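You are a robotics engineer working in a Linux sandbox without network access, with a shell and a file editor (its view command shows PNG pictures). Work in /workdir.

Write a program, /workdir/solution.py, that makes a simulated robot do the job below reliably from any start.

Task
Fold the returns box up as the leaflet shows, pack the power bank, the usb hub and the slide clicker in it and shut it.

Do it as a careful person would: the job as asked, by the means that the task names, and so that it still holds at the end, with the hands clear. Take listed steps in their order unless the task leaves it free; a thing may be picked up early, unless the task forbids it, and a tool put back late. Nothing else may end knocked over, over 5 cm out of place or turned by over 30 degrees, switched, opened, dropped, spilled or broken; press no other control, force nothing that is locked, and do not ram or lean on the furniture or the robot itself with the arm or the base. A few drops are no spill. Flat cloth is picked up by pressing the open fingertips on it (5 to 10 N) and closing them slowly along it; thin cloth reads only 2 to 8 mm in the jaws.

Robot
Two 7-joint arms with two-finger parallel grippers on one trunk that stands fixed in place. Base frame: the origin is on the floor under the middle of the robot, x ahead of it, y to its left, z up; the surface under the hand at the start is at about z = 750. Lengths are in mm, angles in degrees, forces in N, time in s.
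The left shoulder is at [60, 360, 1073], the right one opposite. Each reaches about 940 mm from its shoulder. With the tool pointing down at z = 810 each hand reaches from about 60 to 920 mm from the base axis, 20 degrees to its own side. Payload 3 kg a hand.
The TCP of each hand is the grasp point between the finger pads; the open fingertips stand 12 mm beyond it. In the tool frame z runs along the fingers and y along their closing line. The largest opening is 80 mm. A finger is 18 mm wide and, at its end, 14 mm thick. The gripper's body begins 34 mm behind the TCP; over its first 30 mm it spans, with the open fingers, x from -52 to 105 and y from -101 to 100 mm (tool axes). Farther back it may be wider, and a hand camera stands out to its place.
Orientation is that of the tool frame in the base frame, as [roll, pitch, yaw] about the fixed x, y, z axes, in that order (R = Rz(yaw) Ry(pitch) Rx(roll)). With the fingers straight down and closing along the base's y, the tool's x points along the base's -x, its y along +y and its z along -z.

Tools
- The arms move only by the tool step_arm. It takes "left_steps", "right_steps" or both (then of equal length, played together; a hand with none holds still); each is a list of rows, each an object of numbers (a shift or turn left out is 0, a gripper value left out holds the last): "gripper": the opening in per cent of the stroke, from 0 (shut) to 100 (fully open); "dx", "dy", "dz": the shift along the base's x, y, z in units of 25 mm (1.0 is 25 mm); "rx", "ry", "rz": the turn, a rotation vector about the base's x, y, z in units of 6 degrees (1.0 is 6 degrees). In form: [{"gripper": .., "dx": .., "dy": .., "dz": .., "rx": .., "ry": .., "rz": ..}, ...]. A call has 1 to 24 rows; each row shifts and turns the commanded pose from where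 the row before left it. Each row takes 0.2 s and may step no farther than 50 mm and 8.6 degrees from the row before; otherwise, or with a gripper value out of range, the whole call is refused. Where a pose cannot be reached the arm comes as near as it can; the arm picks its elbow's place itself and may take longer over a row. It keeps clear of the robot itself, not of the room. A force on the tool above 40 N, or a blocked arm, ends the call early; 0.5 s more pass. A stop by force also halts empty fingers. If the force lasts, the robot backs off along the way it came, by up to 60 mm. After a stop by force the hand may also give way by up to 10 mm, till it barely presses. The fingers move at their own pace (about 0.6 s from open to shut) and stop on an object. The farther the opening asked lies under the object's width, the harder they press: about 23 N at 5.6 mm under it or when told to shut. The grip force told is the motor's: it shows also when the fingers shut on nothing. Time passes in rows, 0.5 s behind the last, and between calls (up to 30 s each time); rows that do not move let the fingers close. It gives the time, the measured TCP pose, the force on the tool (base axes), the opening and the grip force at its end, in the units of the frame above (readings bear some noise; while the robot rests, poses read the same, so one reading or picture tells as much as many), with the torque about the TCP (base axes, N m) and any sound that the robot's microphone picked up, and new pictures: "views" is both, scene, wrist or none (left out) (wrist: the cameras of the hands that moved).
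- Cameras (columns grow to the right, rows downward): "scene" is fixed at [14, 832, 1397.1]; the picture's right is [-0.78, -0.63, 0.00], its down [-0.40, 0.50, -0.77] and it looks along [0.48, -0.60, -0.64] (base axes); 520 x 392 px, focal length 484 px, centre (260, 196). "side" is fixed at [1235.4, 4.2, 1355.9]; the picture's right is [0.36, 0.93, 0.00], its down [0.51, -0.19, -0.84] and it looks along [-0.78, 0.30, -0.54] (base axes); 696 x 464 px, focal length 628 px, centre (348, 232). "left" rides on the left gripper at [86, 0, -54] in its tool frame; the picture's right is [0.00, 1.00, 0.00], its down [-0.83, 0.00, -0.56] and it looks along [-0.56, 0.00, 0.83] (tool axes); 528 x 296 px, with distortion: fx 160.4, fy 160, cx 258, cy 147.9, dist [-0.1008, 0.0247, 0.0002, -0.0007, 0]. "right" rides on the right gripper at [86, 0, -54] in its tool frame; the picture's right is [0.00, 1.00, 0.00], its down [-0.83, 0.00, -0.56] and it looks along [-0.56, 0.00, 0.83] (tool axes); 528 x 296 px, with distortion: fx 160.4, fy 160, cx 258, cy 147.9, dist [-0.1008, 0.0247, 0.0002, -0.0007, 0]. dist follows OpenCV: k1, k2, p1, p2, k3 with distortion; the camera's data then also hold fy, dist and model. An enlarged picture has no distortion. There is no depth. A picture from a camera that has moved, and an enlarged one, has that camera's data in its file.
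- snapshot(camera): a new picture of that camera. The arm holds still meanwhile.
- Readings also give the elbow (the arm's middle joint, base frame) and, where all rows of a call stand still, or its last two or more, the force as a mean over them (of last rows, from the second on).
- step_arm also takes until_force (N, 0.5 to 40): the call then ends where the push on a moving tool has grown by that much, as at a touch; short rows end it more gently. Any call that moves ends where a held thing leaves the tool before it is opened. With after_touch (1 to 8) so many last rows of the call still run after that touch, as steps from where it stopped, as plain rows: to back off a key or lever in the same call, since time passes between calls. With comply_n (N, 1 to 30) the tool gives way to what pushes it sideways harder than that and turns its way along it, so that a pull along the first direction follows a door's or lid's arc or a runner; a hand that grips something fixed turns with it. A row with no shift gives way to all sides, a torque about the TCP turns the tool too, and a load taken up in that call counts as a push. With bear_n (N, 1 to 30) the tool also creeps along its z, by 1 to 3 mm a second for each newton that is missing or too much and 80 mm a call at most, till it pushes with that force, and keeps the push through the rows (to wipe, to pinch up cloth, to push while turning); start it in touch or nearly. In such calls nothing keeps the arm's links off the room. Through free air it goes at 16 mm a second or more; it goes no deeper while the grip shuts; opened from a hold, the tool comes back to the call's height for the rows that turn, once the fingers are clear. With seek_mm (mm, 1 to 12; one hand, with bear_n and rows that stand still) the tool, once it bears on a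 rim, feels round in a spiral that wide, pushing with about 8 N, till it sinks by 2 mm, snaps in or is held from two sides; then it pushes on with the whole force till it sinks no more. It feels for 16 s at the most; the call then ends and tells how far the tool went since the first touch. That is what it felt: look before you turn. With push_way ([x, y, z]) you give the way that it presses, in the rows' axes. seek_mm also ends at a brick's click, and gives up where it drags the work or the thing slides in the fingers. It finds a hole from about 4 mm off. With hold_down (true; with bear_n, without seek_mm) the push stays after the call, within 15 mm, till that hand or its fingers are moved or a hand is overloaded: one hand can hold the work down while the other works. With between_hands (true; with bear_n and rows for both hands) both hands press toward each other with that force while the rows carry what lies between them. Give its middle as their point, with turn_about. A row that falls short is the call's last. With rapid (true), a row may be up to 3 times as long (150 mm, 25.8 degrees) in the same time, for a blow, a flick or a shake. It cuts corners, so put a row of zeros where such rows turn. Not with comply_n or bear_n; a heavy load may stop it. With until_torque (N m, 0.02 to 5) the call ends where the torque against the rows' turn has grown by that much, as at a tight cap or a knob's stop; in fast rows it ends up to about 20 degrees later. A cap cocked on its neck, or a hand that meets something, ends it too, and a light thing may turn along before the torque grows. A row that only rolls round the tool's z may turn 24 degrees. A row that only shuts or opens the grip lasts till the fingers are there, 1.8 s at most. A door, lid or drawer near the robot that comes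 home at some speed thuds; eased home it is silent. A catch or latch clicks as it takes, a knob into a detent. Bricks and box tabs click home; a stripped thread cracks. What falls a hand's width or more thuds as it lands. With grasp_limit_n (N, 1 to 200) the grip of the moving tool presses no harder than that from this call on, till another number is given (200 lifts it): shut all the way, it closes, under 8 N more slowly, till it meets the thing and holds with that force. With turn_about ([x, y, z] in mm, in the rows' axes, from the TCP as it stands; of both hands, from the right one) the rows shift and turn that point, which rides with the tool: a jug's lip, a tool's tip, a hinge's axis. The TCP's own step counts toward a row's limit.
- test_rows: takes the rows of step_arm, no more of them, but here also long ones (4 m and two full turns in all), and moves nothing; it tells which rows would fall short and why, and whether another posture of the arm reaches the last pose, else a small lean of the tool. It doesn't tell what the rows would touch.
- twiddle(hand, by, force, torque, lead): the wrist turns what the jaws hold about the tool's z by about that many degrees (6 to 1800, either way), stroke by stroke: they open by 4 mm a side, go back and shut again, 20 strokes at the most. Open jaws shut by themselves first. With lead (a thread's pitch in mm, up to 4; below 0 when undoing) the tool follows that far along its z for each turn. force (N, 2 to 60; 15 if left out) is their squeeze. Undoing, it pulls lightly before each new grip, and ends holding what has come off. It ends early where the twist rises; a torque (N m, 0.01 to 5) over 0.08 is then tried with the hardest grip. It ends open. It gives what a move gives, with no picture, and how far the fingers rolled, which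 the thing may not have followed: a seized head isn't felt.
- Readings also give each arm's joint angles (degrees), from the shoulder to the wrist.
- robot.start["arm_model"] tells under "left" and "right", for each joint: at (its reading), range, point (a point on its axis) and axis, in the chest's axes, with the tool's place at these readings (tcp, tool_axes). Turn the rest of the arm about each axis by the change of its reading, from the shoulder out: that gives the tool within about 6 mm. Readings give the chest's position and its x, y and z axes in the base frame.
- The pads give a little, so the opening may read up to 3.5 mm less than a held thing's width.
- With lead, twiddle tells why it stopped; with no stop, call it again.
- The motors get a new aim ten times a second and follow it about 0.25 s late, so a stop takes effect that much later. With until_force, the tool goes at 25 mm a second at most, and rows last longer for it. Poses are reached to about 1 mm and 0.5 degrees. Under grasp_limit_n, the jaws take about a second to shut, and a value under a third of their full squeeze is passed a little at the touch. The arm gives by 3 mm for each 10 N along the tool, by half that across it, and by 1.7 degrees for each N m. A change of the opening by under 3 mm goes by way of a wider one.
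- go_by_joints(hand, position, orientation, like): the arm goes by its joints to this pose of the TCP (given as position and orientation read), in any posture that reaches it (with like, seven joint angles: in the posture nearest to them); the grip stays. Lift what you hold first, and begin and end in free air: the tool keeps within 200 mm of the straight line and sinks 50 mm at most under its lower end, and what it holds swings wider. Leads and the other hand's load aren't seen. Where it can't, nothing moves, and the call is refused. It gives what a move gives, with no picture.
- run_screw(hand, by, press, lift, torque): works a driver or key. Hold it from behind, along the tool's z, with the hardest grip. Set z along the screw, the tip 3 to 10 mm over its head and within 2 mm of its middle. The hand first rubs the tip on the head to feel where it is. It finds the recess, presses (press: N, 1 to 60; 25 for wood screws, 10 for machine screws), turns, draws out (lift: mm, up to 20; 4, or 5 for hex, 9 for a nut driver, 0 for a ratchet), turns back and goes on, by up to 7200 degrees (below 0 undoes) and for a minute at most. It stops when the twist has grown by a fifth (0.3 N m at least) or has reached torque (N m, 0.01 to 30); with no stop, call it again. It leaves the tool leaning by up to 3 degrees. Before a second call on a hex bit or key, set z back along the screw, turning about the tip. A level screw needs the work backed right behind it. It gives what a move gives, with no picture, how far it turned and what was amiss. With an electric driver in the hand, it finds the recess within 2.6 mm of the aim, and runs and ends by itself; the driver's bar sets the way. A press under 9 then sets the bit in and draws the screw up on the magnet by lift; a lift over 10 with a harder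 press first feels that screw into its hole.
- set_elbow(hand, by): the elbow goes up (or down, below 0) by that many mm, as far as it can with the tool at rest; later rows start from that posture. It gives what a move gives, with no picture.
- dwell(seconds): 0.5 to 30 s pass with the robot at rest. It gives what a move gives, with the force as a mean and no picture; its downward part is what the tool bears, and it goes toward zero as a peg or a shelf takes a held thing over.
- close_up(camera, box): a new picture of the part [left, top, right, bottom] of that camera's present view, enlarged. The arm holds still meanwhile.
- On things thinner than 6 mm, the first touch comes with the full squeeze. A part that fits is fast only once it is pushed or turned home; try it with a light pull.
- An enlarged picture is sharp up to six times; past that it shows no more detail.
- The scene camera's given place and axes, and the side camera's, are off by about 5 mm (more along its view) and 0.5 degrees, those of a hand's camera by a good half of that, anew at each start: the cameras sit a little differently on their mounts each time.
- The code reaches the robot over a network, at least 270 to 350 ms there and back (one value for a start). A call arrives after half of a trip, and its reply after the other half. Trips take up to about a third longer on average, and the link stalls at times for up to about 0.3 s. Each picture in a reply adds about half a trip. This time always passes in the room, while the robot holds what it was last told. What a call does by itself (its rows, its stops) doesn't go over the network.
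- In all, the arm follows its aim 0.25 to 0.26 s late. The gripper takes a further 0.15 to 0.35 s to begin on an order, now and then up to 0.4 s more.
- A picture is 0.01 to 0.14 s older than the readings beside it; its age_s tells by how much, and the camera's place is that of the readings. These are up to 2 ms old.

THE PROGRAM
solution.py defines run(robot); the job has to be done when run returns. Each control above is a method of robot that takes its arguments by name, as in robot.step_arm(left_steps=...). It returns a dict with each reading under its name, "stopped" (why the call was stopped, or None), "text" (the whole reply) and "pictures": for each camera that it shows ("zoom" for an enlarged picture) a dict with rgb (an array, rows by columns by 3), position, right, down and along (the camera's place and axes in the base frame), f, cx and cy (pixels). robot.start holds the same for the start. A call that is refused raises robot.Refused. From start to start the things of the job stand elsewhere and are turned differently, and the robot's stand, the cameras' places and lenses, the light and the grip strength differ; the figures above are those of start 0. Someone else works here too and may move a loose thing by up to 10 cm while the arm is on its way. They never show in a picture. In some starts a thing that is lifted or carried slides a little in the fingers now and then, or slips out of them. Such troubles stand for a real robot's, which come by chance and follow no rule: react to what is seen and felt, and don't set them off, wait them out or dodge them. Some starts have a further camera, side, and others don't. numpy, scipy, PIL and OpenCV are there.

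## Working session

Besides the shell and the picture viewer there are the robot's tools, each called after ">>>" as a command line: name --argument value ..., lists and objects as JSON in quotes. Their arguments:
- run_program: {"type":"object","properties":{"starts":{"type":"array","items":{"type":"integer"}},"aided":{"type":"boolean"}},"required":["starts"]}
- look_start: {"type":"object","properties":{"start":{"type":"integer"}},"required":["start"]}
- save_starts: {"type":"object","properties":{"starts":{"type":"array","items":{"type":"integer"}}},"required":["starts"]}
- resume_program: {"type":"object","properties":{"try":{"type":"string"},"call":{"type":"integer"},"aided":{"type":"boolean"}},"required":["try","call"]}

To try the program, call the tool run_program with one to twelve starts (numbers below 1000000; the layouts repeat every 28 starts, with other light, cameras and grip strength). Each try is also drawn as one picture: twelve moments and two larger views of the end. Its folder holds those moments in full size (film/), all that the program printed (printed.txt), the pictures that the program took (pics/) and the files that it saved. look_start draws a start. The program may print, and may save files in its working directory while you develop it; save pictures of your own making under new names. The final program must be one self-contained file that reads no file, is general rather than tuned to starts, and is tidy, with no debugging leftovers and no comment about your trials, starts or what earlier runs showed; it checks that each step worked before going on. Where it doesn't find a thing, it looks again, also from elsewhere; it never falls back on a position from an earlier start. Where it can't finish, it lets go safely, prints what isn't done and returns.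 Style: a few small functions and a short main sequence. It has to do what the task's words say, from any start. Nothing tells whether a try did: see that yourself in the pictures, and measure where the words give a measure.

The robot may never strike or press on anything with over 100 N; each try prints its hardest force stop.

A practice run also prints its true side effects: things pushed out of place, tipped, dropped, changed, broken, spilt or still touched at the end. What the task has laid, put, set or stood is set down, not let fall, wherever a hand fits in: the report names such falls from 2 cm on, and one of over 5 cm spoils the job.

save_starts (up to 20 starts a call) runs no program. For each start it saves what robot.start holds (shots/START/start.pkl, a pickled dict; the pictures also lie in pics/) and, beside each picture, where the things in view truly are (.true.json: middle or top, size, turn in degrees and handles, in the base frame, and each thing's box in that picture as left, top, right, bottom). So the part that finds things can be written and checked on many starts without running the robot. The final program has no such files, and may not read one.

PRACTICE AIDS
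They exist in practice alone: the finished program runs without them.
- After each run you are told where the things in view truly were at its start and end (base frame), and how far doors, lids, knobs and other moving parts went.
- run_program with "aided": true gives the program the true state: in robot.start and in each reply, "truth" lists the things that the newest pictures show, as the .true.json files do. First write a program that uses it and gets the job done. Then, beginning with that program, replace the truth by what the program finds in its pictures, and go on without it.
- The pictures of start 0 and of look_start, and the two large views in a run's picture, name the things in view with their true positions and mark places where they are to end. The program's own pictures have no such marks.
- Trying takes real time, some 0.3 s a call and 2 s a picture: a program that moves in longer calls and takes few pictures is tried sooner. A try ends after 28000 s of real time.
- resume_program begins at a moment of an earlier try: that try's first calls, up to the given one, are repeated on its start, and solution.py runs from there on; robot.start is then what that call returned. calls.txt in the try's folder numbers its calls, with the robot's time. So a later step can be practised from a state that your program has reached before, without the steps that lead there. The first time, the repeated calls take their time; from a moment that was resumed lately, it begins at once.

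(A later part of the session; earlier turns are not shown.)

```bash
cd /workdir; ls; ls src dev; wc -l src/*.py; cat mk.sh pr.sh; cat src/a_core.py
```

```text
__pycache__
ck
dev
geo.py
mk.sh
mont.py
pics
pr.sh
runs
shots
solution.py
src
start0
summ.py
v
dev:
aid.py
air.py
air2.py
core.py
dry.py
e1.py
e10.py
e11.py
e12.py
e13.py
e14.py
e15.py
e16.py
e17.py
e2.py
e3.py
e4.py
e5.py
e6.py
e7.py
e8.py
e9.py
edge.py
fk.py
lay.py
lay2.py
lib0.py
m1.py
o1.py
o2.py
orc.py
pl.py
rect.py
st.py
st2.py
steps.py
steps_054.py
t1.py
t2.py
top.py
vis0.py
vis1.py
vis2.py
vis3.py
vis4.py
vis5.py
w0.py
w1.py
w2.py

src:
a_core.py
b_vision.py
c_steps.py
d_main.py
  290 src/a_core.py
  282 src/b_vision.py
  314 src/c_steps.py
  200 src/d_main.py
 1086 total
#!/bin/bash
cat "$@" > /workdir/solution.py && python3 -m py_compile /workdir/solution.py
#!/bin/sh
# pr.sh RUNPREFIX [from-pattern] [width]
for d in runs/$1*; do echo $d; sed -e "s/'//g" -e 's/\.0,/,/g; s/  */ /g' $d/printed.txt | sed -n "/${2:-.}/,\$p" | cut -c1-${3:-170}; done
"""Folds the returns box, packs the three items in it and shuts it.

Places on the box are given as (u, v, z) from the middle of its base: u across it, v toward
its lid, z up from the table. While it is folded, its "near" side faces the robot.
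"""
import math
from collections import namedtuple

import cv2
import numpy as np
from scipy.spatial.transform import Rotation

TABLE = 750.0
X, Y, Z = np.eye(3)
HANDS = ("left", "right")


class Trouble(Exception):
    """A step did not go as planned."""


# ---------------------------------------------------------------- geometry

def vec(*values):
    return np.array(values, float)


def cos_sin(degrees):
    return vec(math.cos(math.radians(degrees)), math.sin(math.radians(degrees)))


def heading(way):
    return math.degrees(math.atan2(way[1], way[0]))


def turn(axis, degrees):
    return Rotation.from_rotvec(np.divide(axis, np.linalg.norm(axis)) * math.radians(degrees)).as_matrix()


def upright(yaw, lean=(0, 0)):
    """Fingers down, the camera looking toward yaw, the wrist leaning by so many degrees toward x and y."""
    axes = turn(Z, yaw) @ np.diag([-1.0, 1.0, -1.0])
    amount = math.hypot(*lean)
    return turn([-lean[1], lean[0], 0], amount) @ axes if amount else axes


class Pose:
    """Place and axes of a hand's TCP, with the opening in mm (None keeps it)."""

    def __init__(self, point, axes, gap=None):
        self.point, self.axes, self.gap = np.asarray(point, float), axes, gap

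    def shifted(self, by):
        return Pose(self.point + by, self.axes, self.gap)

    def opened(self, gap):
        return Pose(self.point, self.axes, gap)

    def swung(self, centre, axis, degrees):
        rotation = turn(axis, degrees)
        return Pose(centre + rotation @ (self.point - centre), rotation @ self.axes, self.gap)


class Frame:
    """A frame that lies on the table."""

    def __init__(self, x, y, yaw):
        self.origin, self.yaw, self.axes = vec(x, y, TABLE), yaw, turn(Z, yaw)

    def point(self, *local):
        return self.origin + self.axes @ vec(*local)

    def local(self, point):
        return (point - self.origin) @ self.axes

    def child(self, x, y, yaw=0):
        return Frame(*self.point(x, y, 0)[:2], self.yaw + yaw)

    def toward(self, goal, share):
        x, y, _ = self.origin + share * (goal.origin - self.origin)
        return Frame(x, y, self.yaw + share * (goal.yaw - self.yaw))

    def tip(self, local, axes, gap=None, edge=0):
        """The pose that has the fingertips' middle (or their edge, along the tool's x) there."""
        return Pose(self.point(*(vec(*local) - axes @ vec(edge, 0, 12))), self.axes @ axes, gap)

    def touch(self, local, axes, gap, way):
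        """The pose that has the fingertips' foremost edge or corner, in that way, there."""
        corners = np.array([[x, y, 12] for x in (-9, 9) for y in (-14 - gap / 2, 14 + gap / 2)]) @ axes.T
        foremost = corners[corners @ way > max(corners @ way) - 0.5].mean(0)
        return Pose(self.point(*(vec(*local) - foremost)), self.axes @ axes, gap)


# ---------------------------------------------------------------- arms

class Arms:
    """Moves the hands through poses and keeps the newest readings."""

    def __init__(self, robot):
        self.robot, self.reading = robot, robot.start
        self.aim, self.clicks = {}, 0
        self.sync(*HANDS)

    def call(self, control, **arguments):
        try:
            reply = getattr(self.robot, control)(**arguments)
        except self.robot.Refused as refusal:
            self.sync(*HANDS)
            raise Trouble(str(refusal))
        if "left_position" in reply:
            self.reading = reply
        self.clicks += sum(line.count("click") for line in reply["text"].split("\n") if line.startswith("heard"))
        return reply

    def pose(self, hand):
        axes = Rotation.from_euler("xyz", self.reading[hand + "_orientation"], degrees=True)
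        return Pose(self.reading[hand + "_position"], axes.as_matrix())

    def force(self, hand):
        return vec(*self.reading[hand + "_wrist_force"])

    def gap(self, hand):
        return self.reading[hand + "_opening"]

    def sync(self, *hands):
        self.aim.update({hand: self.pose(hand) for hand in hands})

    def wait(self, seconds):
        self.call("dwell", seconds=seconds)

    def rows(self, ways, mm, deg):
        """The rows that take each hand through its poses, the hands keeping step."""
        rows = {hand: [] for hand in ways}
        for k in range(max(map(len, ways.values()))):
            legs = {}
            for hand, way in ways.items():
                start, goal = self.aim[hand], way[min(k, len(way) - 1)]
                spin = Rotation.from_matrix(goal.axes @ start.axes.T).as_rotvec(degrees=True)
                legs[hand] = (goal.point - start.point, spin, goal.gap)
                self.aim[hand] = goal
            count = max(1, *(math.ceil(max(np.linalg.norm(shift) / mm, np.linalg.norm(spin) / deg))
                             for shift, spin, _ in legs.values()))
            for hand, (shift, spin, gap) in legs.items():
                row = dict(zip(("dx", "dy", "dz", "rx", "ry", "rz"), (np.r_[shift / 25, spin / 6] / count).tolist()))
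                if gap is not None:
                    row["gripper"] = float(np.clip(gap / 0.8, 0, 100))
                rows[hand] += [row] * count
        return rows

    def move(self, mm=40, deg=8, rest=0, until=None, **ways):
        """Takes each named hand through its pose or poses; true if it ended at a touch of `until` newtons."""
        ways = {hand: way if isinstance(way, list) else [way] for hand, way in ways.items()}
        rows = {hand: steps + [{"dx": 0.0}] * rest for hand, steps in self.rows(ways, mm, deg).items()}
        for first in range(0, max(map(len, rows.values())), 24):
            steps = {hand + "_steps": steps[first:first + 24] for hand, steps in rows.items()}
            reply = self.call("step_arm", **steps, **({"until_force": until} if until else {}))
            short = [line for line in reply["text"].split("\n") if "out of reach" in line]
            if "as much as was asked" in (reply["stopped"] or ""):
                self.sync(*ways)
                return True
            if reply["stopped"] or short:
                self.sync(*HANDS)
                raise Trouble(reply["stopped"] or short[0])
        return False

    def follow(self, stages, **how):
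        """Moves both hands through a list of pairs of poses."""
        self.move(**how, **{hand: [stage[hand] for stage in stages] for hand in HANDS})

    def travel(self, over=90, exact=True, **goals):
        """Up to this height over the table, across, and down to poses in free air."""
        ways = {}
        for hand, goal in goals.items():
            start, height = self.aim[hand], TABLE + over + 12
            up, across = (np.r_[end.point[:2], max(end.point[2], height)] for end in (start, goal))
            yaw = (wrist_yaw(hand, start.axes) + wrist_yaw(hand, goal.axes)) / 2
            ways[hand] = [Pose(up, start.axes), Pose((up + across) / 2, upright(yaw), goal.gap),
                          Pose(across, goal.axes, goal.gap), goal]
        self.move(rest=1, **ways)
        if exact:
            self.sync(*goals)
            self.move(**goals)

    def bear(self, hand, force):
        """Lowers a hand that is in touch till it pushes down with about that force."""
        for _ in range(3):
            missing = force - self.force(hand)[2]
            if missing < 2:
                break
            self.move(mm=1.5, rest=2, **{hand: self.aim[hand].shifted(-Z * min(missing, 12) / 2.8)})

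    def let_go(self, hand, gap=40):
        self.move(rest=3, **{hand: self.aim[hand].opened(gap)})
        self.move(mm=15, **{hand: self.aim[hand].shifted(45 * Z)})

    def back_off(self):
        """After trouble: eases both grips and draws the hands back and up."""
        for hand in HANDS:
            try:
                self.move(rest=3, **{hand: self.aim[hand].opened(self.gap(hand) + 16)})
                back = self.aim[hand].shifted(-25 * self.aim[hand].axes[:, 2])
                self.move(mm=6, **{hand: [back, back.shifted(35 * Z)]})
            except Trouble as trouble:
                print(f"The {hand} hand could not back off: {trouble}")


def wrist_yaw(hand, axes):
    """The yaw of these axes, within the range that this hand's wrist turns through."""
    lowest = -265 if hand == "left" else -95
    yaw = heading((axes[0, 0] - axes[1, 1], axes[1, 0] + axes[0, 1])) + 180
    return (yaw - lowest) % 360 + lowest


# ---------------------------------------------------------------- the things

SIDE, WALL, EAR, WING, FLAP, HIGH = 101.6, 76.5, 73.2, 97.0, 270.6, 51.1

# A tint is the log of red over green and of green over blue, less the table's.
Item = namedtuple("Item", "name length width height chamfer tint")
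ITEMS = (Item("power bank", 92, 44, 20, 3, vec(-0.36, -0.47)),
         Item("usb hub", 96, 34, 19, 2, vec(-0.027, -0.087)),
         Item("slide clicker", 100, 36, 20, 9, vec(0.8, 0.02)))


def cut_blank():
    """Each panel's parent, the way outward from its crease, and its flat outline, which starts on the crease."""
    def band(v0, v1, half0, half1):
        return [(-half0, v0), (half0, v0), (half1, v1), (-half1, v1)]

    panels = {"base": (None, Y, band(-WALL, WALL, SIDE, SIDE)),
              "front wall": ("base", -Y, band(-WALL, -127.6, 103, 103)),
              "wall top": ("front wall", -Y, band(-127.6, -134.4, 100, 100)),
              "inner wall": ("wall top", -Y, band(-134.4, -185, 99.5, 96)),
              "back wall": ("base", Y, band(WALL, 127.7, 103, 103)),
              "lid": ("back wall", Y, band(127.7, FLAP, 98, 98)),
              "flap": ("lid", Y, band(FLAP, 313, 92, 81))}
    side = np.array([(SIDE, -73.5), (SIDE, 73.5), (153, 73.5), (153, -73.5)])
    wing = np.array([(WING, 134), (108, 137), (118, 143), (131, 158), (141, 181), (141, 247), (WING, 263)])
    ear = np.array([(105, EAR), (151, EAR), (151, 112), (141, 132), (105, 132)])
    for name, u in (("near", -1), ("far", 1)):
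        panels[name + " side"] = ("base", u * X, side * (u, 1))
        panels[name + " wing"] = ("lid", u * X, wing * (u, 1))
        for end, v in (("front", -1), ("back", 1)):
            panels[f"{name} {end} ear"] = (name + " side", v * Y, ear * (u, v))
    return panels


PANELS = cut_blank()


def prism(outline, height):
    return np.array([(x, y, z) for z in (0, height) for x, y in outline])


def item_solid(item, place, floor=0):
    """The item's corners, drawn in a little for its rounded edges."""
    x, y, cut = item.length / 2 - 1.2, item.width / 2 - 1.2, item.chamfer
    outline = [(a * corner[0], b * corner[1]) for a in (-1, 1) for b in (-1, 1) for corner in ((x - cut, y), (x, y - cut))]
    return prism(outline, item.height - 1) @ place.axes.T + place.point(0, 0, floor)


class Box(Frame):
    """The box's place and, by each panel's name, the angle of its crease."""

    def __init__(self, x, y, yaw, angles=None):
        super().__init__(x, y, yaw)
        self.angles = {**dict.fromkeys(PANELS, 0.0), **(angles or {})}

    def __getitem__(self, panel):
        return self.angles[panel]

    def changed(self, angles=None, place=None):
        place = place or self
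        return Box(*place.origin[:2], place.yaw, {**self.angles, **(angles or {})})

    def height(self):
        return np.vstack(self.solids())[:, 2].max() - TABLE

    def holds(self, points):
        return (abs(self.local(points))[:, :2] < (SIDE + 4, WALL + 4)).all()

    def solids(self):
        """The corners of every panel, in the base frame."""
        placed, solids = {None: (self.axes, self.origin)}, []
        for name, (parent, outward, outline) in PANELS.items():
            axes, origin = placed[parent]
            fold, crease = turn((outward[1], -outward[0], 0), self[name]), vec(*outline[0], 1.5)
            placed[name] = axes @ fold, origin + axes @ (crease - fold @ crease)
            solids.append(prism(outline, 3) @ placed[name][0].T + placed[name][1])
        return solids
```

```bash
cd /workdir; cat src/c_steps.py
```

```text
# ---------------------------------------------------------------- ways to handle card

def press(arms, box, hand, u, v, axes, gap=80, force=18, level=3):
    """Holds the card down with the fingertips."""
    arms.travel(**{hand: box.touch((u, v, level + 7), axes, gap, -Z)})
    arms.move(mm=1.5, rest=2, **{hand: box.touch((u, v, level - 4), axes, gap, -Z)})
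    arms.bear(hand, force)


def pinch(arms, hand, pose, gap=50):
    """Straddles an upright panel from above and shuts on it."""
    arms.travel(80, **{hand: pose.opened(gap)})
    arms.move(rest=2, **{hand: [pose.opened(g) for g in (50, 38, 26, 16, 8, 0) if g < gap]})
    if not 1 < arms.gap(hand) < 15:
        raise Trouble("the panel is not in the fingers")


def sweep(crease, length, angle, lean, gap, yaw=180, deep=14, bite=0):
    """The pose whose fingers' sides hold a panel at that angle; the crease's x points outward."""
    along, under, finger = cos_sin(angle), cos_sin(angle - 90), cos_sin(90 - lean)
    x, z = (length - bite) * along + 1.5 * under - deep * (finger if angle < 90 - lean else along)
    axes = upright(yaw, (lean, 0))
    return crease.tip((x, 0, z + 1.5), axes, gap, edge=-9 * np.sign(axes[0, 0]))


def fold(arms, hand, crease, length, start, top, gap, leans, yaw=180, overhangs=False, hold=25):
    """Takes a panel by its raised or overhanging edge, bends it to `top` and holds it there to set the crease."""
    def at(angle, bite=0):
        lean = np.interp(angle, [100, 150], leans)
        room = length * cos_sin(angle)[1] - 2.5 - 18 * cos_sin(lean)[1]
        return sweep(crease, length, angle, lean, gap, yaw, 14 if overhangs or angle > 45 else min(14, room), bite)

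    if start < 40:
        arms.travel(62, **{hand: at(start, -10).shifted(6 * Z)})
        arms.move(mm=2, rest=1, **{hand: [at(start, -10), at(start, 2)]})
    else:
        start -= 15
        arms.travel(75, **{hand: at(start, -3)})
    angle = min(top + 4, 162)
    rise = [at(a, max(0, 1 - (a - start) / 15)) for a in np.arange(start + 3, angle - 2, 4)]
    arms.move(rest=2, **{hand: rise + [at(angle)]})
    for _ in range(3):
        step = at(top + 1).point - at(top).point
        short = (at(top).point - arms.pose(hand).point) @ step / (step @ step)
        if short < 1.5:
            break
        angle += min(5, short)
        arms.move(mm=2, rest=2, **{hand: at(angle)})
    arms.wait(hold)
    arms.move(**{hand: [at(a) for a in np.arange(top - 5, top / 2 - 6, -6)]})


def slide_blank(arms, box, goal):
    """Slides the flat blank over the table under both hands' fingertips."""
    def at(share, height):
        place = box.toward(goal, share)
        return {"left": place.tip((40, 200, height), upright(-90), 0),
                "right": place.tip((-72, -160, height), upright(90), 0)}

    arms.travel(50, **at(0, 10))
    arms.move(mm=1.5, rest=2, **at(0, -1))
    arms.follow([at(share, -1) for share in (0.25, 0.5, 0.75, 1)], mm=1.8)
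    arms.move(mm=5, **at(1, 20))


def slide_tray(arms, box, goal):
    """Takes the tray by its front wall and slides it to the goal."""
    def at(share):
        return box.toward(goal, share).tip((0, -73, 34), upright(180), 0)

    pinch(arms, "right", at(0), 40)
    count = int(abs(goal.yaw - box.yaw) + np.linalg.norm(goal.origin - box.origin) / 2) // 5 + 3
    arms.move(right=[at(share).shifted(Z) for share in np.linspace(0, 1, count)] + [at(1)])
    arms.let_go("right", 36)


# ---------------------------------------------------------------- folding the box up

def raise_far_panels(arms, box):
    """Pins the far side and far wing and tilts the rest of the blank, which leaves both raised."""
    def at(angle, bite):
        return sweep(box.child(SIDE, 10, 180), 254.6, angle, 25, 70, bite=bite)

    press(arms, box, "left", 124, 150, upright(-180, (8, 0)), force=20)
    arms.travel(right=at(0, -10))
    arms.move(mm=2, rest=1, right=at(0, 1))
    arms.move(right=[at(a, 2) for a in [1, 2, 3, 4.5, *range(6, 45, 2)]])
    arms.wait(8)
    arms.move(right=[at(a, 2) for a in np.linspace(44, 21, 7)])
    arms.move(right=[at(a, 0) for a in np.linspace(19, 0, 8)] + [at(0, -10)],
              left=[arms.aim["left"].shifted(z * Z) for z in range(5, 50, 5)])


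def fold_near_side(arms, box):
    press(arms, box, "left", 60, 45, upright(-90, (0, 25)), gap=40)
    fold(arms, "right", box.child(-SIDE, -10, 180), 51.4, box["near side"], 151, 70, (25, 10), overhangs=True)


def fold_far_side(arms, box):
    press(arms, box, "right", -55, -20, upright(0, (0, -15)), gap=40, force=20)
    fold(arms, "left", box.child(SIDE, 10), 51.4, box["far side"], 151, 70, (8, 10), yaw=0)


def fold_ear(arms, box, hand, side, end, start):
    """Pinches an ear of an upright side and swings it in."""
    def at(angle):
        cos, sin = cos_sin(angle)
        return box.tip((side * (SIDE - 50 * sin), end * (EAR + 50 * cos), 29), upright(end * (side * angle - 90)), 0)

    pinch(arms, hand, at(start))
    arms.move(**{hand: [at(a) for a in np.linspace(start, 151, 25)[1:]]})
    arms.wait(20)
    arms.move(**{hand: [at(a) for a in np.linspace(151, 90, 9)[1:]]})
    arms.let_go(hand, 30)


def fold_ears(arms, box, hand, end):
    for side, name in ((1, "far"), (-1, "near")):
        angle = box[f"{name} {'front' if end < 0 else 'back'} ear"]
        if angle < 60:
            fold_ear(arms, box, hand, side, end, angle)


def fold_front_ears(arms, box):
    press(arms, box, "left", 0, 215, upright(-90), force=16)
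    fold_ears(arms, box, "right", -1)


def fold_back_ears(arms, box):
    press(arms, box, "right", 0, -165, upright(90, (0, -15)), force=16)
    fold_ears(arms, box, "left", 1)


def raise_front(arms, box):
    """Tips the tray back by its far side to get behind the front strip's edge, and raises that."""
    wall = box.tip((SIDE, 42, 25), upright(-90, (0, 20)), 0)

    def tipped(angle):
        return wall.swung(box.point(0, WALL, 1.5), -box.axes[:, 0], angle)

    def at(angle, bite=0):
        return sweep(box.child(25, -WALL, -90), 107.5, angle, 20, 80, deep=17, bite=bite)

    pinch(arms, "left", wall)
    arms.move(left=[tipped(a) for a in np.linspace(0, 9, 5)])
    arms.travel(right=at(14, -12))
    arms.move(mm=2, rest=1, right=at(14, 2.5))
    arms.move(left=[tipped(a) for a in np.linspace(9, 0, 7)], right=[at(a, 2.5) for a in np.linspace(14, 21, 7)])
    arms.move(rest=3, right=[at(a, max(0, 2.5 - (a - 21) / 15)) for a in np.linspace(24, 82, 17)])
    arms.move(right=[at(a) for a in np.linspace(80, 38, 7)] + [at(38, -20)])
    arms.let_go("left", 50)


def roll_front(arms, box):
    """Pushes the front wall up, rolls the inner wall over the ears and pinches its tabs into their slots."""
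    start, bend = box["front wall"], box["wall top"] + box["inner wall"]

    def way(angle):
        return cos_sin(180 - angle)

    def behind(wall):
        """The inner finger's back against the end of the strip when the front wall stands at this angle."""
        end = HIGH * way(wall) + 6.8 * way(wall + box["wall top"]) + 49.6 * way(wall + bend)
        v, z = end + 1.5 * way(wall + bend - 90) - 13.5 * way(max(90, wall + bend))
        return box.tip((0, v - WALL - 48, z), upright(0), 60)

    def pad(angle):
        """Where the inner fingertip meets the inner wall when that points at this angle."""
        return (vec(-WALL - 12 * np.clip((190 - angle) / 40, 0, 1), 52.6) + 6.8 * way(min(188, angle / 2 + 75))
                + np.interp(angle, [195, 235], [35, 41]) * way(angle) + 0.5 * way(angle - 90))

    def jaws(inner, lean, gap=None):
        """The inner fingertip at that place; without a gap, the outer finger on the front wall."""
        across = way(180 + lean)
        gap = gap or (inner - vec(-WALL - 1.5, 52.6)) @ across
        return box.tip((0, *(inner - across * gap / 2)), upright(0, (0, lean)), gap)

    def over(angle, gap=None):
        return jaws(pad(angle), np.clip(angle - 195, 0, 20), gap)

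    def astride(wall, lean, gap):
        """The outer fingertip behind the top of the front wall when that stands at this angle."""
        outer = vec(-WALL - 2, -8 - 5 * cos_sin(wall)[1]) + HIGH * way(wall)
        return jaws(outer + gap * way(180 + lean), lean, gap)

    press(arms, box, "left", 0, 150, upright(-90, (0, 15)), force=16)
    if bend < 75:
        arms.travel(120, right=behind(start - 8))
        arms.move(rest=1, right=[behind(a) for a in np.linspace(start, 86, 9)]
                  + [over(a, 60) for a in np.arange(90 + max(0, bend), 196, 7)])
        arms.move(mm=2, deg=2.5, rest=3, right=[over(202, 56), over(209, 54), over(216, 52), over(223, 49), over(231), over(240)])
    else:
        arms.travel(120, right=astride(start - 12, 0, 80))
        arms.move(mm=4, deg=4, rest=3, right=[astride(start, 0, 80), astride(89, 0, 80), astride(89, -24, 80), astride(89, -24, 46)])
        arms.move(mm=2, deg=2.5, rest=3, right=[over(a) for a in range(205, 241, 7)])
    stroke = (pad(240)[0] + 69.5) / cos_sin(20)[0]
    shut = [jaws(pad(240) - way(200) * d, 20) for d in np.linspace(0, stroke, 9)[1:]]
    arms.move(right=shut)
    for _ in range(5):
        arms.move(rest=5, right=shut[-1].opened(0))
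        gap = arms.gap("right")
        arms.move(rest=4, right=shut[-1].opened(gap + 3))
        if gap < 16.5:
            break
    arms.move(rest=3, right=shut[-3::-1])
    arms.let_go("right", 36)


def seat_tabs(arms, box):
    """Presses on the top of the front wall till its tabs click home."""
    arms.travel(right=box.tip((0, -72, 62), upright(90), 70))
    arms.move(mm=1.5, rest=2, until=18, right=box.tip((0, -72, 44), upright(90)))
    arms.move(mm=10, right=arms.aim["right"].shifted(30 * Z))


def fold_far_wing(arms, box):
    """The wings are bent only just past upright: their spring is what holds the lid shut."""
    press(arms, box, "right", -38, 200, upright(0, (-20, 0)))
    fold(arms, "left", box.child(WING, 214), 44, box["far wing"], 100, 30, (8, 8), hold=10)


def fold_near_wing(arms, box):
    press(arms, box, "left", 56, 262, upright(-90, (0, 22)), gap=24, force=20)
    fold(arms, "right", box.child(-WING, 203, 180), 44, box["near wing"], 102, 20, (25, 25), overhangs=True, hold=10)


def raise_flap(arms, box):
    """Tilts the box by its far wing with the flap's edge on the table, which leaves the flap raised."""
    wing = box.tip((WING, 236, 4.5), upright(90, (0, 4)), 0)

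    def at(angle):
        return wing.swung(box.point(0, FLAP, 1.5), -box.axes[:, 0], angle).shifted(box.axes[:, 1] * angle / 5)

    pinch(arms, "left", wing, 72)
    arms.move(left=[at(a) for a in np.linspace(0, 50, 18)])
    arms.wait(8)
    arms.move(left=[at(a) for a in np.linspace(50, 0, 15)])
    arms.let_go("left", 60)


def fold_flap(arms, box):
    """The flap is bent nearly double, so that it stays turned in enough to pass the front wall."""
    press(arms, box, "right", 0, 160, upright(90, (0, -8)))
    fold(arms, "left", box.child(0, FLAP, 90), 42.4, box["flap"], 163, 70, (10, 20))


# ---------------------------------------------------------------- shutting it

def hold_tray(arms, box):
    press(arms, box, "right", 0, -74, upright(90, (0, -40)), force=16, level=54)


def raise_lid(arms, box):
    """Lifts the lid by its far wing, which leaves it standing clear of the table."""
    wing = box.tip((WING, 230, 19), upright(90, (0, 25)), 0)

    def at(angle):
        return wing.swung(box.point(0, WALL, 1.5), box.axes[:, 0], angle)

    hold_tray(arms, box)
    pinch(arms, "left", wing, 72)
    arms.move(left=[at(a) for a in np.linspace(0, 58, 20)])
    arms.wait(8)
    arms.move(left=[at(a) for a in np.linspace(58, 28, 8)])
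    arms.let_go("left", 60)


def crease_lid(arms, box):
    """Swings back wall and lid up from behind and a little past upright, and lets them spring back."""
    crease, start = box.child(0, WALL, 90), box["back wall"] + 0.75 * box["lid"]

    def at(angle, bite=0):
        if angle < 90:
            return sweep(crease, 195.6, angle, 22, 80, bite=bite)
        return sweep(crease, 144.5, angle, 22, 80).shifted(HIGH * Z)

    hold_tray(arms, box)
    arms.travel(170, left=at(start, -20))
    arms.move(mm=3, left=at(start, 1))
    arms.move(left=[at(a) for a in np.r_[np.linspace(start, 89, 20), np.linspace(92, 120, 8)]])
    arms.wait(20)
    arms.move(left=[at(a) for a in np.r_[np.linspace(116, 92, 6), np.linspace(86, 50, 9)]] + [at(50, -20)])
    arms.move(mm=10, right=arms.aim["right"].shifted(30 * Z), left=arms.aim["left"].shifted(70 * Z))


def tuck_lid(arms, box):
    """Pushes both wings in and carries the lid down between the fingertips."""
    def at(wall, lid, share=1, clear=0):
        poses = {}
        for hand, side, name in zip(HANDS, (-1, 1), ("near wing", "far wing")):
            angle = box[name] + share * (97 - box[name])
            out, depth = 23 * cos_sin(angle) + 1.5 * cos_sin(angle - 90)
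            v, z = (WALL, 1.5) + HIGH * cos_sin(wall) + 116 * cos_sin(wall + lid) + depth * cos_sin(wall + lid + 90)
            axes = turn(Z, 15 * side) @ upright(90, (45 * side, 0))
            poses[hand] = box.touch((side * (WING + out + clear), v, z), axes, 0, -side * X)
        return poses

    start = box["back wall"], box["lid"]
    way = np.array([start, (start[0] + 14, start[1] + 4), (76, 27), (84, 35), (85, 48), (83, 66), (81, 84)])
    arms.travel(230, **at(*start, 0, 30))
    arms.follow([at(*start, 0, 2)], mm=7)
    arms.follow([at(*start, share) for share in np.linspace(0, 1, 10)], rest=2)
    arms.follow([at(*(a + share * (b - a))) for a, b in zip(way, way[1:]) for share in np.linspace(0, 1, 7)[1:]], rest=1)
    arms.follow([at(*way[-1], 1, 30)], mm=4)


def press_lid(arms, box):
    """Pushes the lid down till it is level with the walls."""
    arms.travel(130, right=box.tip((0, -52, 100), upright(90), 80))
    arms.move(mm=2.5, rest=2, until=12, right=box.tip((0, -52, 53.5), upright(90)))
    arms.wait(10)
    arms.move(mm=4, right=arms.aim["right"].shifted(30 * Z))
```

```bash
cd /workdir; cat src/d_main.py; cat dev/w2.py dev/o1.py
```

```text
# ---------------------------------------------------------------- the items

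SHOULDER = vec(60, -360, TABLE)


def within_reach(eyes, place):
    """Whether an upright hand gets there, and keeps clear of the leaflet."""
    x, y, _ = place.origin
    return np.linalg.norm(place.origin - SHOULDER) < 770 and (x < eyes.edge + 345 or y < -110)


def draw_in(arms, place):
    """Drags an item toward the robot under the fingertips of a leaning hand."""
    track = Frame(*place.origin[:2], heading(SHOULDER - place.origin))
    track = Frame(*place.point(25 * place.axes[:, 0] @ track.axes[:, 0], 0, 0)[:2], track.yaw)
    length = max(70, np.linalg.norm(place.origin - SHOULDER) - 730)
    arms.travel(60, right=track.touch((0, 0, 30), upright(0, (33, 0)), 0, -Z))
    if arms.move(mm=1, until=4, right=arms.aim["right"].shifted(-17 * Z)):
        arms.bear("right", 7)
        arms.move(mm=2, right=arms.aim["right"].shifted(length * track.axes[:, 0]))
    arms.move(mm=10, right=arms.aim["right"].shifted(40 * Z))


def hover(arms, eyes, item):
    """Brings the right hand over the item, wherever it has got to, and returns its place."""
    for _ in range(8):
        place = eyes.places[item.name]
        if not within_reach(eyes, place):
            draw_in(arms, place)
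            eyes.find(item)
            continue
        arms.travel(right=place.tip((0, 0, 46), upright(0), 76))
        seen, match = fit_item([eyes.shoot("right", item_solid(item, place))], item, place)
        eyes.places[item.name] = seen
        if match < 0.4:
            eyes.find(item)
        elif np.linalg.norm(seen.origin - place.origin) < 10 and abs(seen.yaw - place.yaw) < 12:
            return seen
    raise Trouble(f"the hand does not get over the {item.name}")


def carry(arms, eyes, item, goal, over, floor=0, nudge=0):
    """Picks the item up and sets it down at the goal, then nudges it to the goal's left."""
    place = hover(arms, eyes, item)
    arms.move(rest=2, right=place.tip((0, 0, 32), upright(0), item.width + 22))
    if arms.move(mm=5, until=10, right=place.tip((0, 0, 7), upright(0))):
        raise Trouble(f"the fingers met something beside the {item.name}")
    arms.move(rest=4, right=arms.aim["right"].opened(0))
    width = arms.gap("right")
    if not 12 < width < item.width + 5:
        raise Trouble(f"the {item.name} is not in the fingers")
    arms.travel(over, right=goal.tip((0, 0, floor + 32), upright(0)))
    landed = arms.move(mm=4, rest=1, until=12, right=goal.tip((0, 0, floor + 6.5), upright(0)))
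    if nudge and not landed:
        down, aside = arms.aim["right"], nudge * goal.axes[:, 1]
        arms.move(mm=3, rest=1, right=[down.shifted(by) for by in (1.5 * Z, 1.5 * Z + aside, aside)])
    if abs(arms.gap("right") - width) > 6:
        raise Trouble(f"the {item.name} has left the fingers")
    arms.let_go("right", width + 6)
    eyes.places[item.name] = goal


def free_spot(eyes, item):
    """A place at the table's right end with room for the item and the fingers."""
    others = np.array([place.point(x, 0, 0) for name, place in eyes.places.items() if name != item.name for x in (-35, 0, 35)])
    for x in np.arange(max(eyes.edge + 60, 380), 810, 10):
        spot = Frame(x, -330, 90)
        if (abs(spot.local(others)[:, :2]) > (90, 84)).any(1).all():
            return spot
    raise Trouble(f"there is no room to put the {item.name} aside")


# ---------------------------------------------------------------- the job

# Each step, and for each crease that it moves, the least angle that will do and the usual one.
TRAY = ((raise_far_panels, {"far side": (9, 17), "far wing": (9, 17)}),
        (fold_near_side, {"near side": (82, 90), "near front ear": (-90, -25), "near back ear": (-90, -25)}),
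        (fold_far_side, {"far side": (82, 90), "far front ear": (-90, -25), "far back ear": (-90, -25)}),
        (fold_front_ears, {"near front ear": (60, 90), "far front ear": (60, 90)}),
        (fold_back_ears, {"near back ear": (60, 90), "far back ear": (60, 90)}),
        (raise_front, {"front wall": (18, 35)}),
        (roll_front, {"front wall": (80, 90), "wall top": (55, 80), "inner wall": (70, 100)}))
LID = ((fold_far_wing, {"far wing": (45, 58)}),
       (fold_near_wing, {"near wing": (45, 58)}),
       (raise_flap, {"flap": (12, 20)}),
       (fold_flap, {"flap": (96, 102)}))
RAISE = ((raise_lid, {"back wall": (12, 23), "lid": (-20, 2)}),
         (crease_lid, {"back wall": (36, 46), "lid": (0, 13)}))
SHUT = ((tuck_lid, {"back wall": (75, 88), "lid": (60, 75), "near wing": (75, 88), "far wing": (75, 88)}),
        (press_lid, {"lid": (84, 90)}))


def attempt(step, arms, *arguments):
    """Takes a step, and backs off if it goes wrong; true if it ran to its end."""
    try:
        step(arms, *arguments)
        return True
    except Trouble as trouble:
        print(f"{step.__name__}: {trouble}")
        arms.back_off()
        return False


def handle(arms, eyes, item, *how):
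    for _ in range(5):
        if attempt(carry, arms, eyes, item, *how):
            return
        eyes.find(item)
        if eyes.box["wall top"] > 45 and eyes.box.holds(item_solid(item, eyes.places[item.name])):
            return
    raise Trouble(f"the {item.name} could not be moved")


def clear_table(arms, eyes):
    for item in sorted(ITEMS, key=lambda item: eyes.places[item.name].origin[0]):
        if eyes.places[item.name].origin[1] > -300:
            handle(arms, eyes, item, free_spot(eyes, item), 38)
    eyes.look()


def slide(arms, eyes, goal, slack):
    """Slides the box, flat or folded, to within so many mm of the goal."""
    for _ in range(6):
        along, across, _ = abs(goal.local(eyes.box.origin))
        if along < slack and across < 25 and abs(eyes.box.yaw - goal.yaw) < slack / 3:
            return
        attempt(slide_tray if eyes.box["wall top"] > 45 else slide_blank, arms, eyes.box, goal)
        eyes.box = eyes.box.changed(place=goal)
        eyes.look()
    raise Trouble("the box could not be slid into place")


def edge_place(eyes):
    """Where the box's near side and near wing overhang the table's edge."""
    return Frame(eyes.edge + np.interp(eyes.edge, [400, 480], [110, 90]), np.interp(eyes.edge, [267, 330, 480], [-10, 20, 55]), 0)


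def work(arms, eyes, steps):
    """Takes each step, and again if its creases are not seen to stand as they should."""
    for step, creases in steps:
        for _ in range(3):
            corners = eyes.box.point(-141, -45, 0), eyes.box.point(-141, 220, 0)
            if step in (fold_near_side, fold_near_wing) and corners[step is fold_near_wing][0] > eyes.edge - 10:
                slide(arms, eyes, edge_place(eyes), 7)
            attempt(step, arms, eyes.box)
            eyes.look({panel: usual for panel, (_, usual) in creases.items()})
            if all(eyes.box[panel] >= least for panel, (least, _) in creases.items()):
                break
        else:
            raise Trouble(f"{step.__name__.replace('_', ' ')} did not work")


def prepare(arms, eyes):
    eyes.find_all()
    clear_table(arms, eyes)
    slide(arms, eyes, edge_place(eyes), 20)
    eyes.calibrate()
    slide(arms, eyes, edge_place(eyes), 7)


def fold_up(arms, eyes):
    work(arms, eyes, TRAY)
    for _ in range(3):
        attempt(seat_tabs, arms, eyes.box)
        eyes.look({"wall top": 87, "inner wall": 93})
        if arms.clicks >= 2:
            return work(arms, eyes, LID)
    raise Trouble("the front wall's tabs did not click home")


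def pack(arms, eyes):
    inside = []
    for _ in range(3):
        for item, u, nudge in zip(ITEMS, (-47, 11, 52), (0, 17, 0)):
            if item not in inside:
                handle(arms, eyes, item, eyes.box.child(u, 2, 90), 68, 3, nudge)
                eyes.look()
        inside = eyes.packed()
        if len(inside) == len(ITEMS):
            return
    raise Trouble("not all three items lie in the box")


def shut(arms, eyes):
    work(arms, eyes, RAISE)
    slide(arms, eyes, Frame(max(eyes.edge + 110, 420), 0, -90), 25)
    work(arms, eyes, SHUT)


def run(robot):
    arms = Arms(robot)
    eyes = Eyes(arms)
    stages = [(prepare, "laid out"), (fold_up, "folded up"), (pack, "packed"), (shut, "shut")]
    for k, (stage, _) in enumerate(stages):
        if not attempt(stage, arms, eyes):
            print("Not done: the box is not " + ", not ".join(state for _, state in stages[k:]) + ".")
            return
    print("The box is folded up, packed and shut.")

# ---- dev wrapper: logs truth beside the estimates
import pickle
np.set_printoptions(precision=1, suppress=True, linewidth=200)
T={}; LOG=[]; N=[0]; TAG=['start']; PICS=[]
def note(r):
    for t in r.get('truth') or []: T[t['name'].replace('returns box ','').replace('left ','near ').replace('right ','far ').replace('lid w','w').replace('lid f','f')]=t
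_call=Arms.call
def _c(self,control,**a):
    r=_call(self,control,**a); note(r); N[0]+=1
    if control=='close_up': PICS.append((a['camera'],r['pictures']['zoom']))
    return r
Arms.call=_c
def tbox():
    b=T['returns box']; return Box(*b['centre'][:2],b['yaw'],{k:T[k]['now'] for k in PANELS if k in T})
def rec(eyes,tag):
    LOG.append(dict(tag=tag,n=N[0],views=list(PICS),T=dict(T),est=(eyes.box.origin,eyes.box.yaw,eyes.box.angles),cams={h:(c.error,c.white) for h,c in eyes.cameras.items()})); PICS.clear()
    pickle.dump(LOG,open('log.pkl','wb'))
_look=Eyes.look
def _l(self,angles=None):
    old=self.box
    try: _look(self,angles)
    finally: rec(self,TAG[0])
    b=self.box; t=tbox() if 'returns box' in T else b
    print(TAG[0],N[0],round(self.arms.reading['clock']),b.origin[:2],round(b.yaw,1),'err',(b.origin-t.origin)[:2],' '.join(f"{''.join(w[0] for w in k.split()) if ' ' in k else k}:{b[k]:.0f}/{t[k]:.0f}" for k in PANELS if k in (angles or {}) or abs(b[k]-old[k])>6 or abs(b[k]-t[k])>12),'clk',self.arms.clicks)
Eyes.look=_l
def wrap(cls,name):
    f=getattr(cls,name)
    def g(self,*a):
        try: r=f(self,*a)
        finally: rec(self,name)
        print(name,N[0],self.edge,{k[:5]:np.r_[p.origin[:2],p.yaw].round().tolist() for k,p in self.places.items()},len(r) if name=='packed' else ''); return r
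    setattr(cls,name,g)
for n in('find','find_all','packed'): wrap(Eyes,n)
_fi=fit_item
def fit_item(v,item,place,floor=0):
    p,m=_fi(v,item,place,floor); print(' hover',item.name,N[0],round(m,2),(p.origin-place.origin)[:2],(p.origin-T[item.name]['centre'])[:2] if item.name in T else ''); return p,m
_attempt=attempt
SPY={}
def attempt(step,arms,*a):
    TAG[0]=step.__name__; old=arms.move
    if step.__name__ in SPY:
        hand,keys=SPY[step.__name__]; box=a[0]
        def mv(*aa,**k):
            r=old(*aa,**k)
            if hand in k:
                if T: arms.call('snapshot',camera='scene')
                p=arms.pose(hand); b=tbox() if T else box
                print('  ',N[0],'tip',box.local(p.point+12*p.axes[:,2])[1:],'gap',arms.gap(hand),arms.reading[hand+'_grasp_force'],'F',(arms.force(hand)@box.axes)[1:],[round(b[k]) for k in keys],box.local(b.origin)[:2],arms.clicks)
            return r
        arms.move=mv
    try: return _attempt(step,arms,*a)
    finally: arms.move=old
SPY['roll_front']=('right',['front wall','wall top','inner wall'])
```

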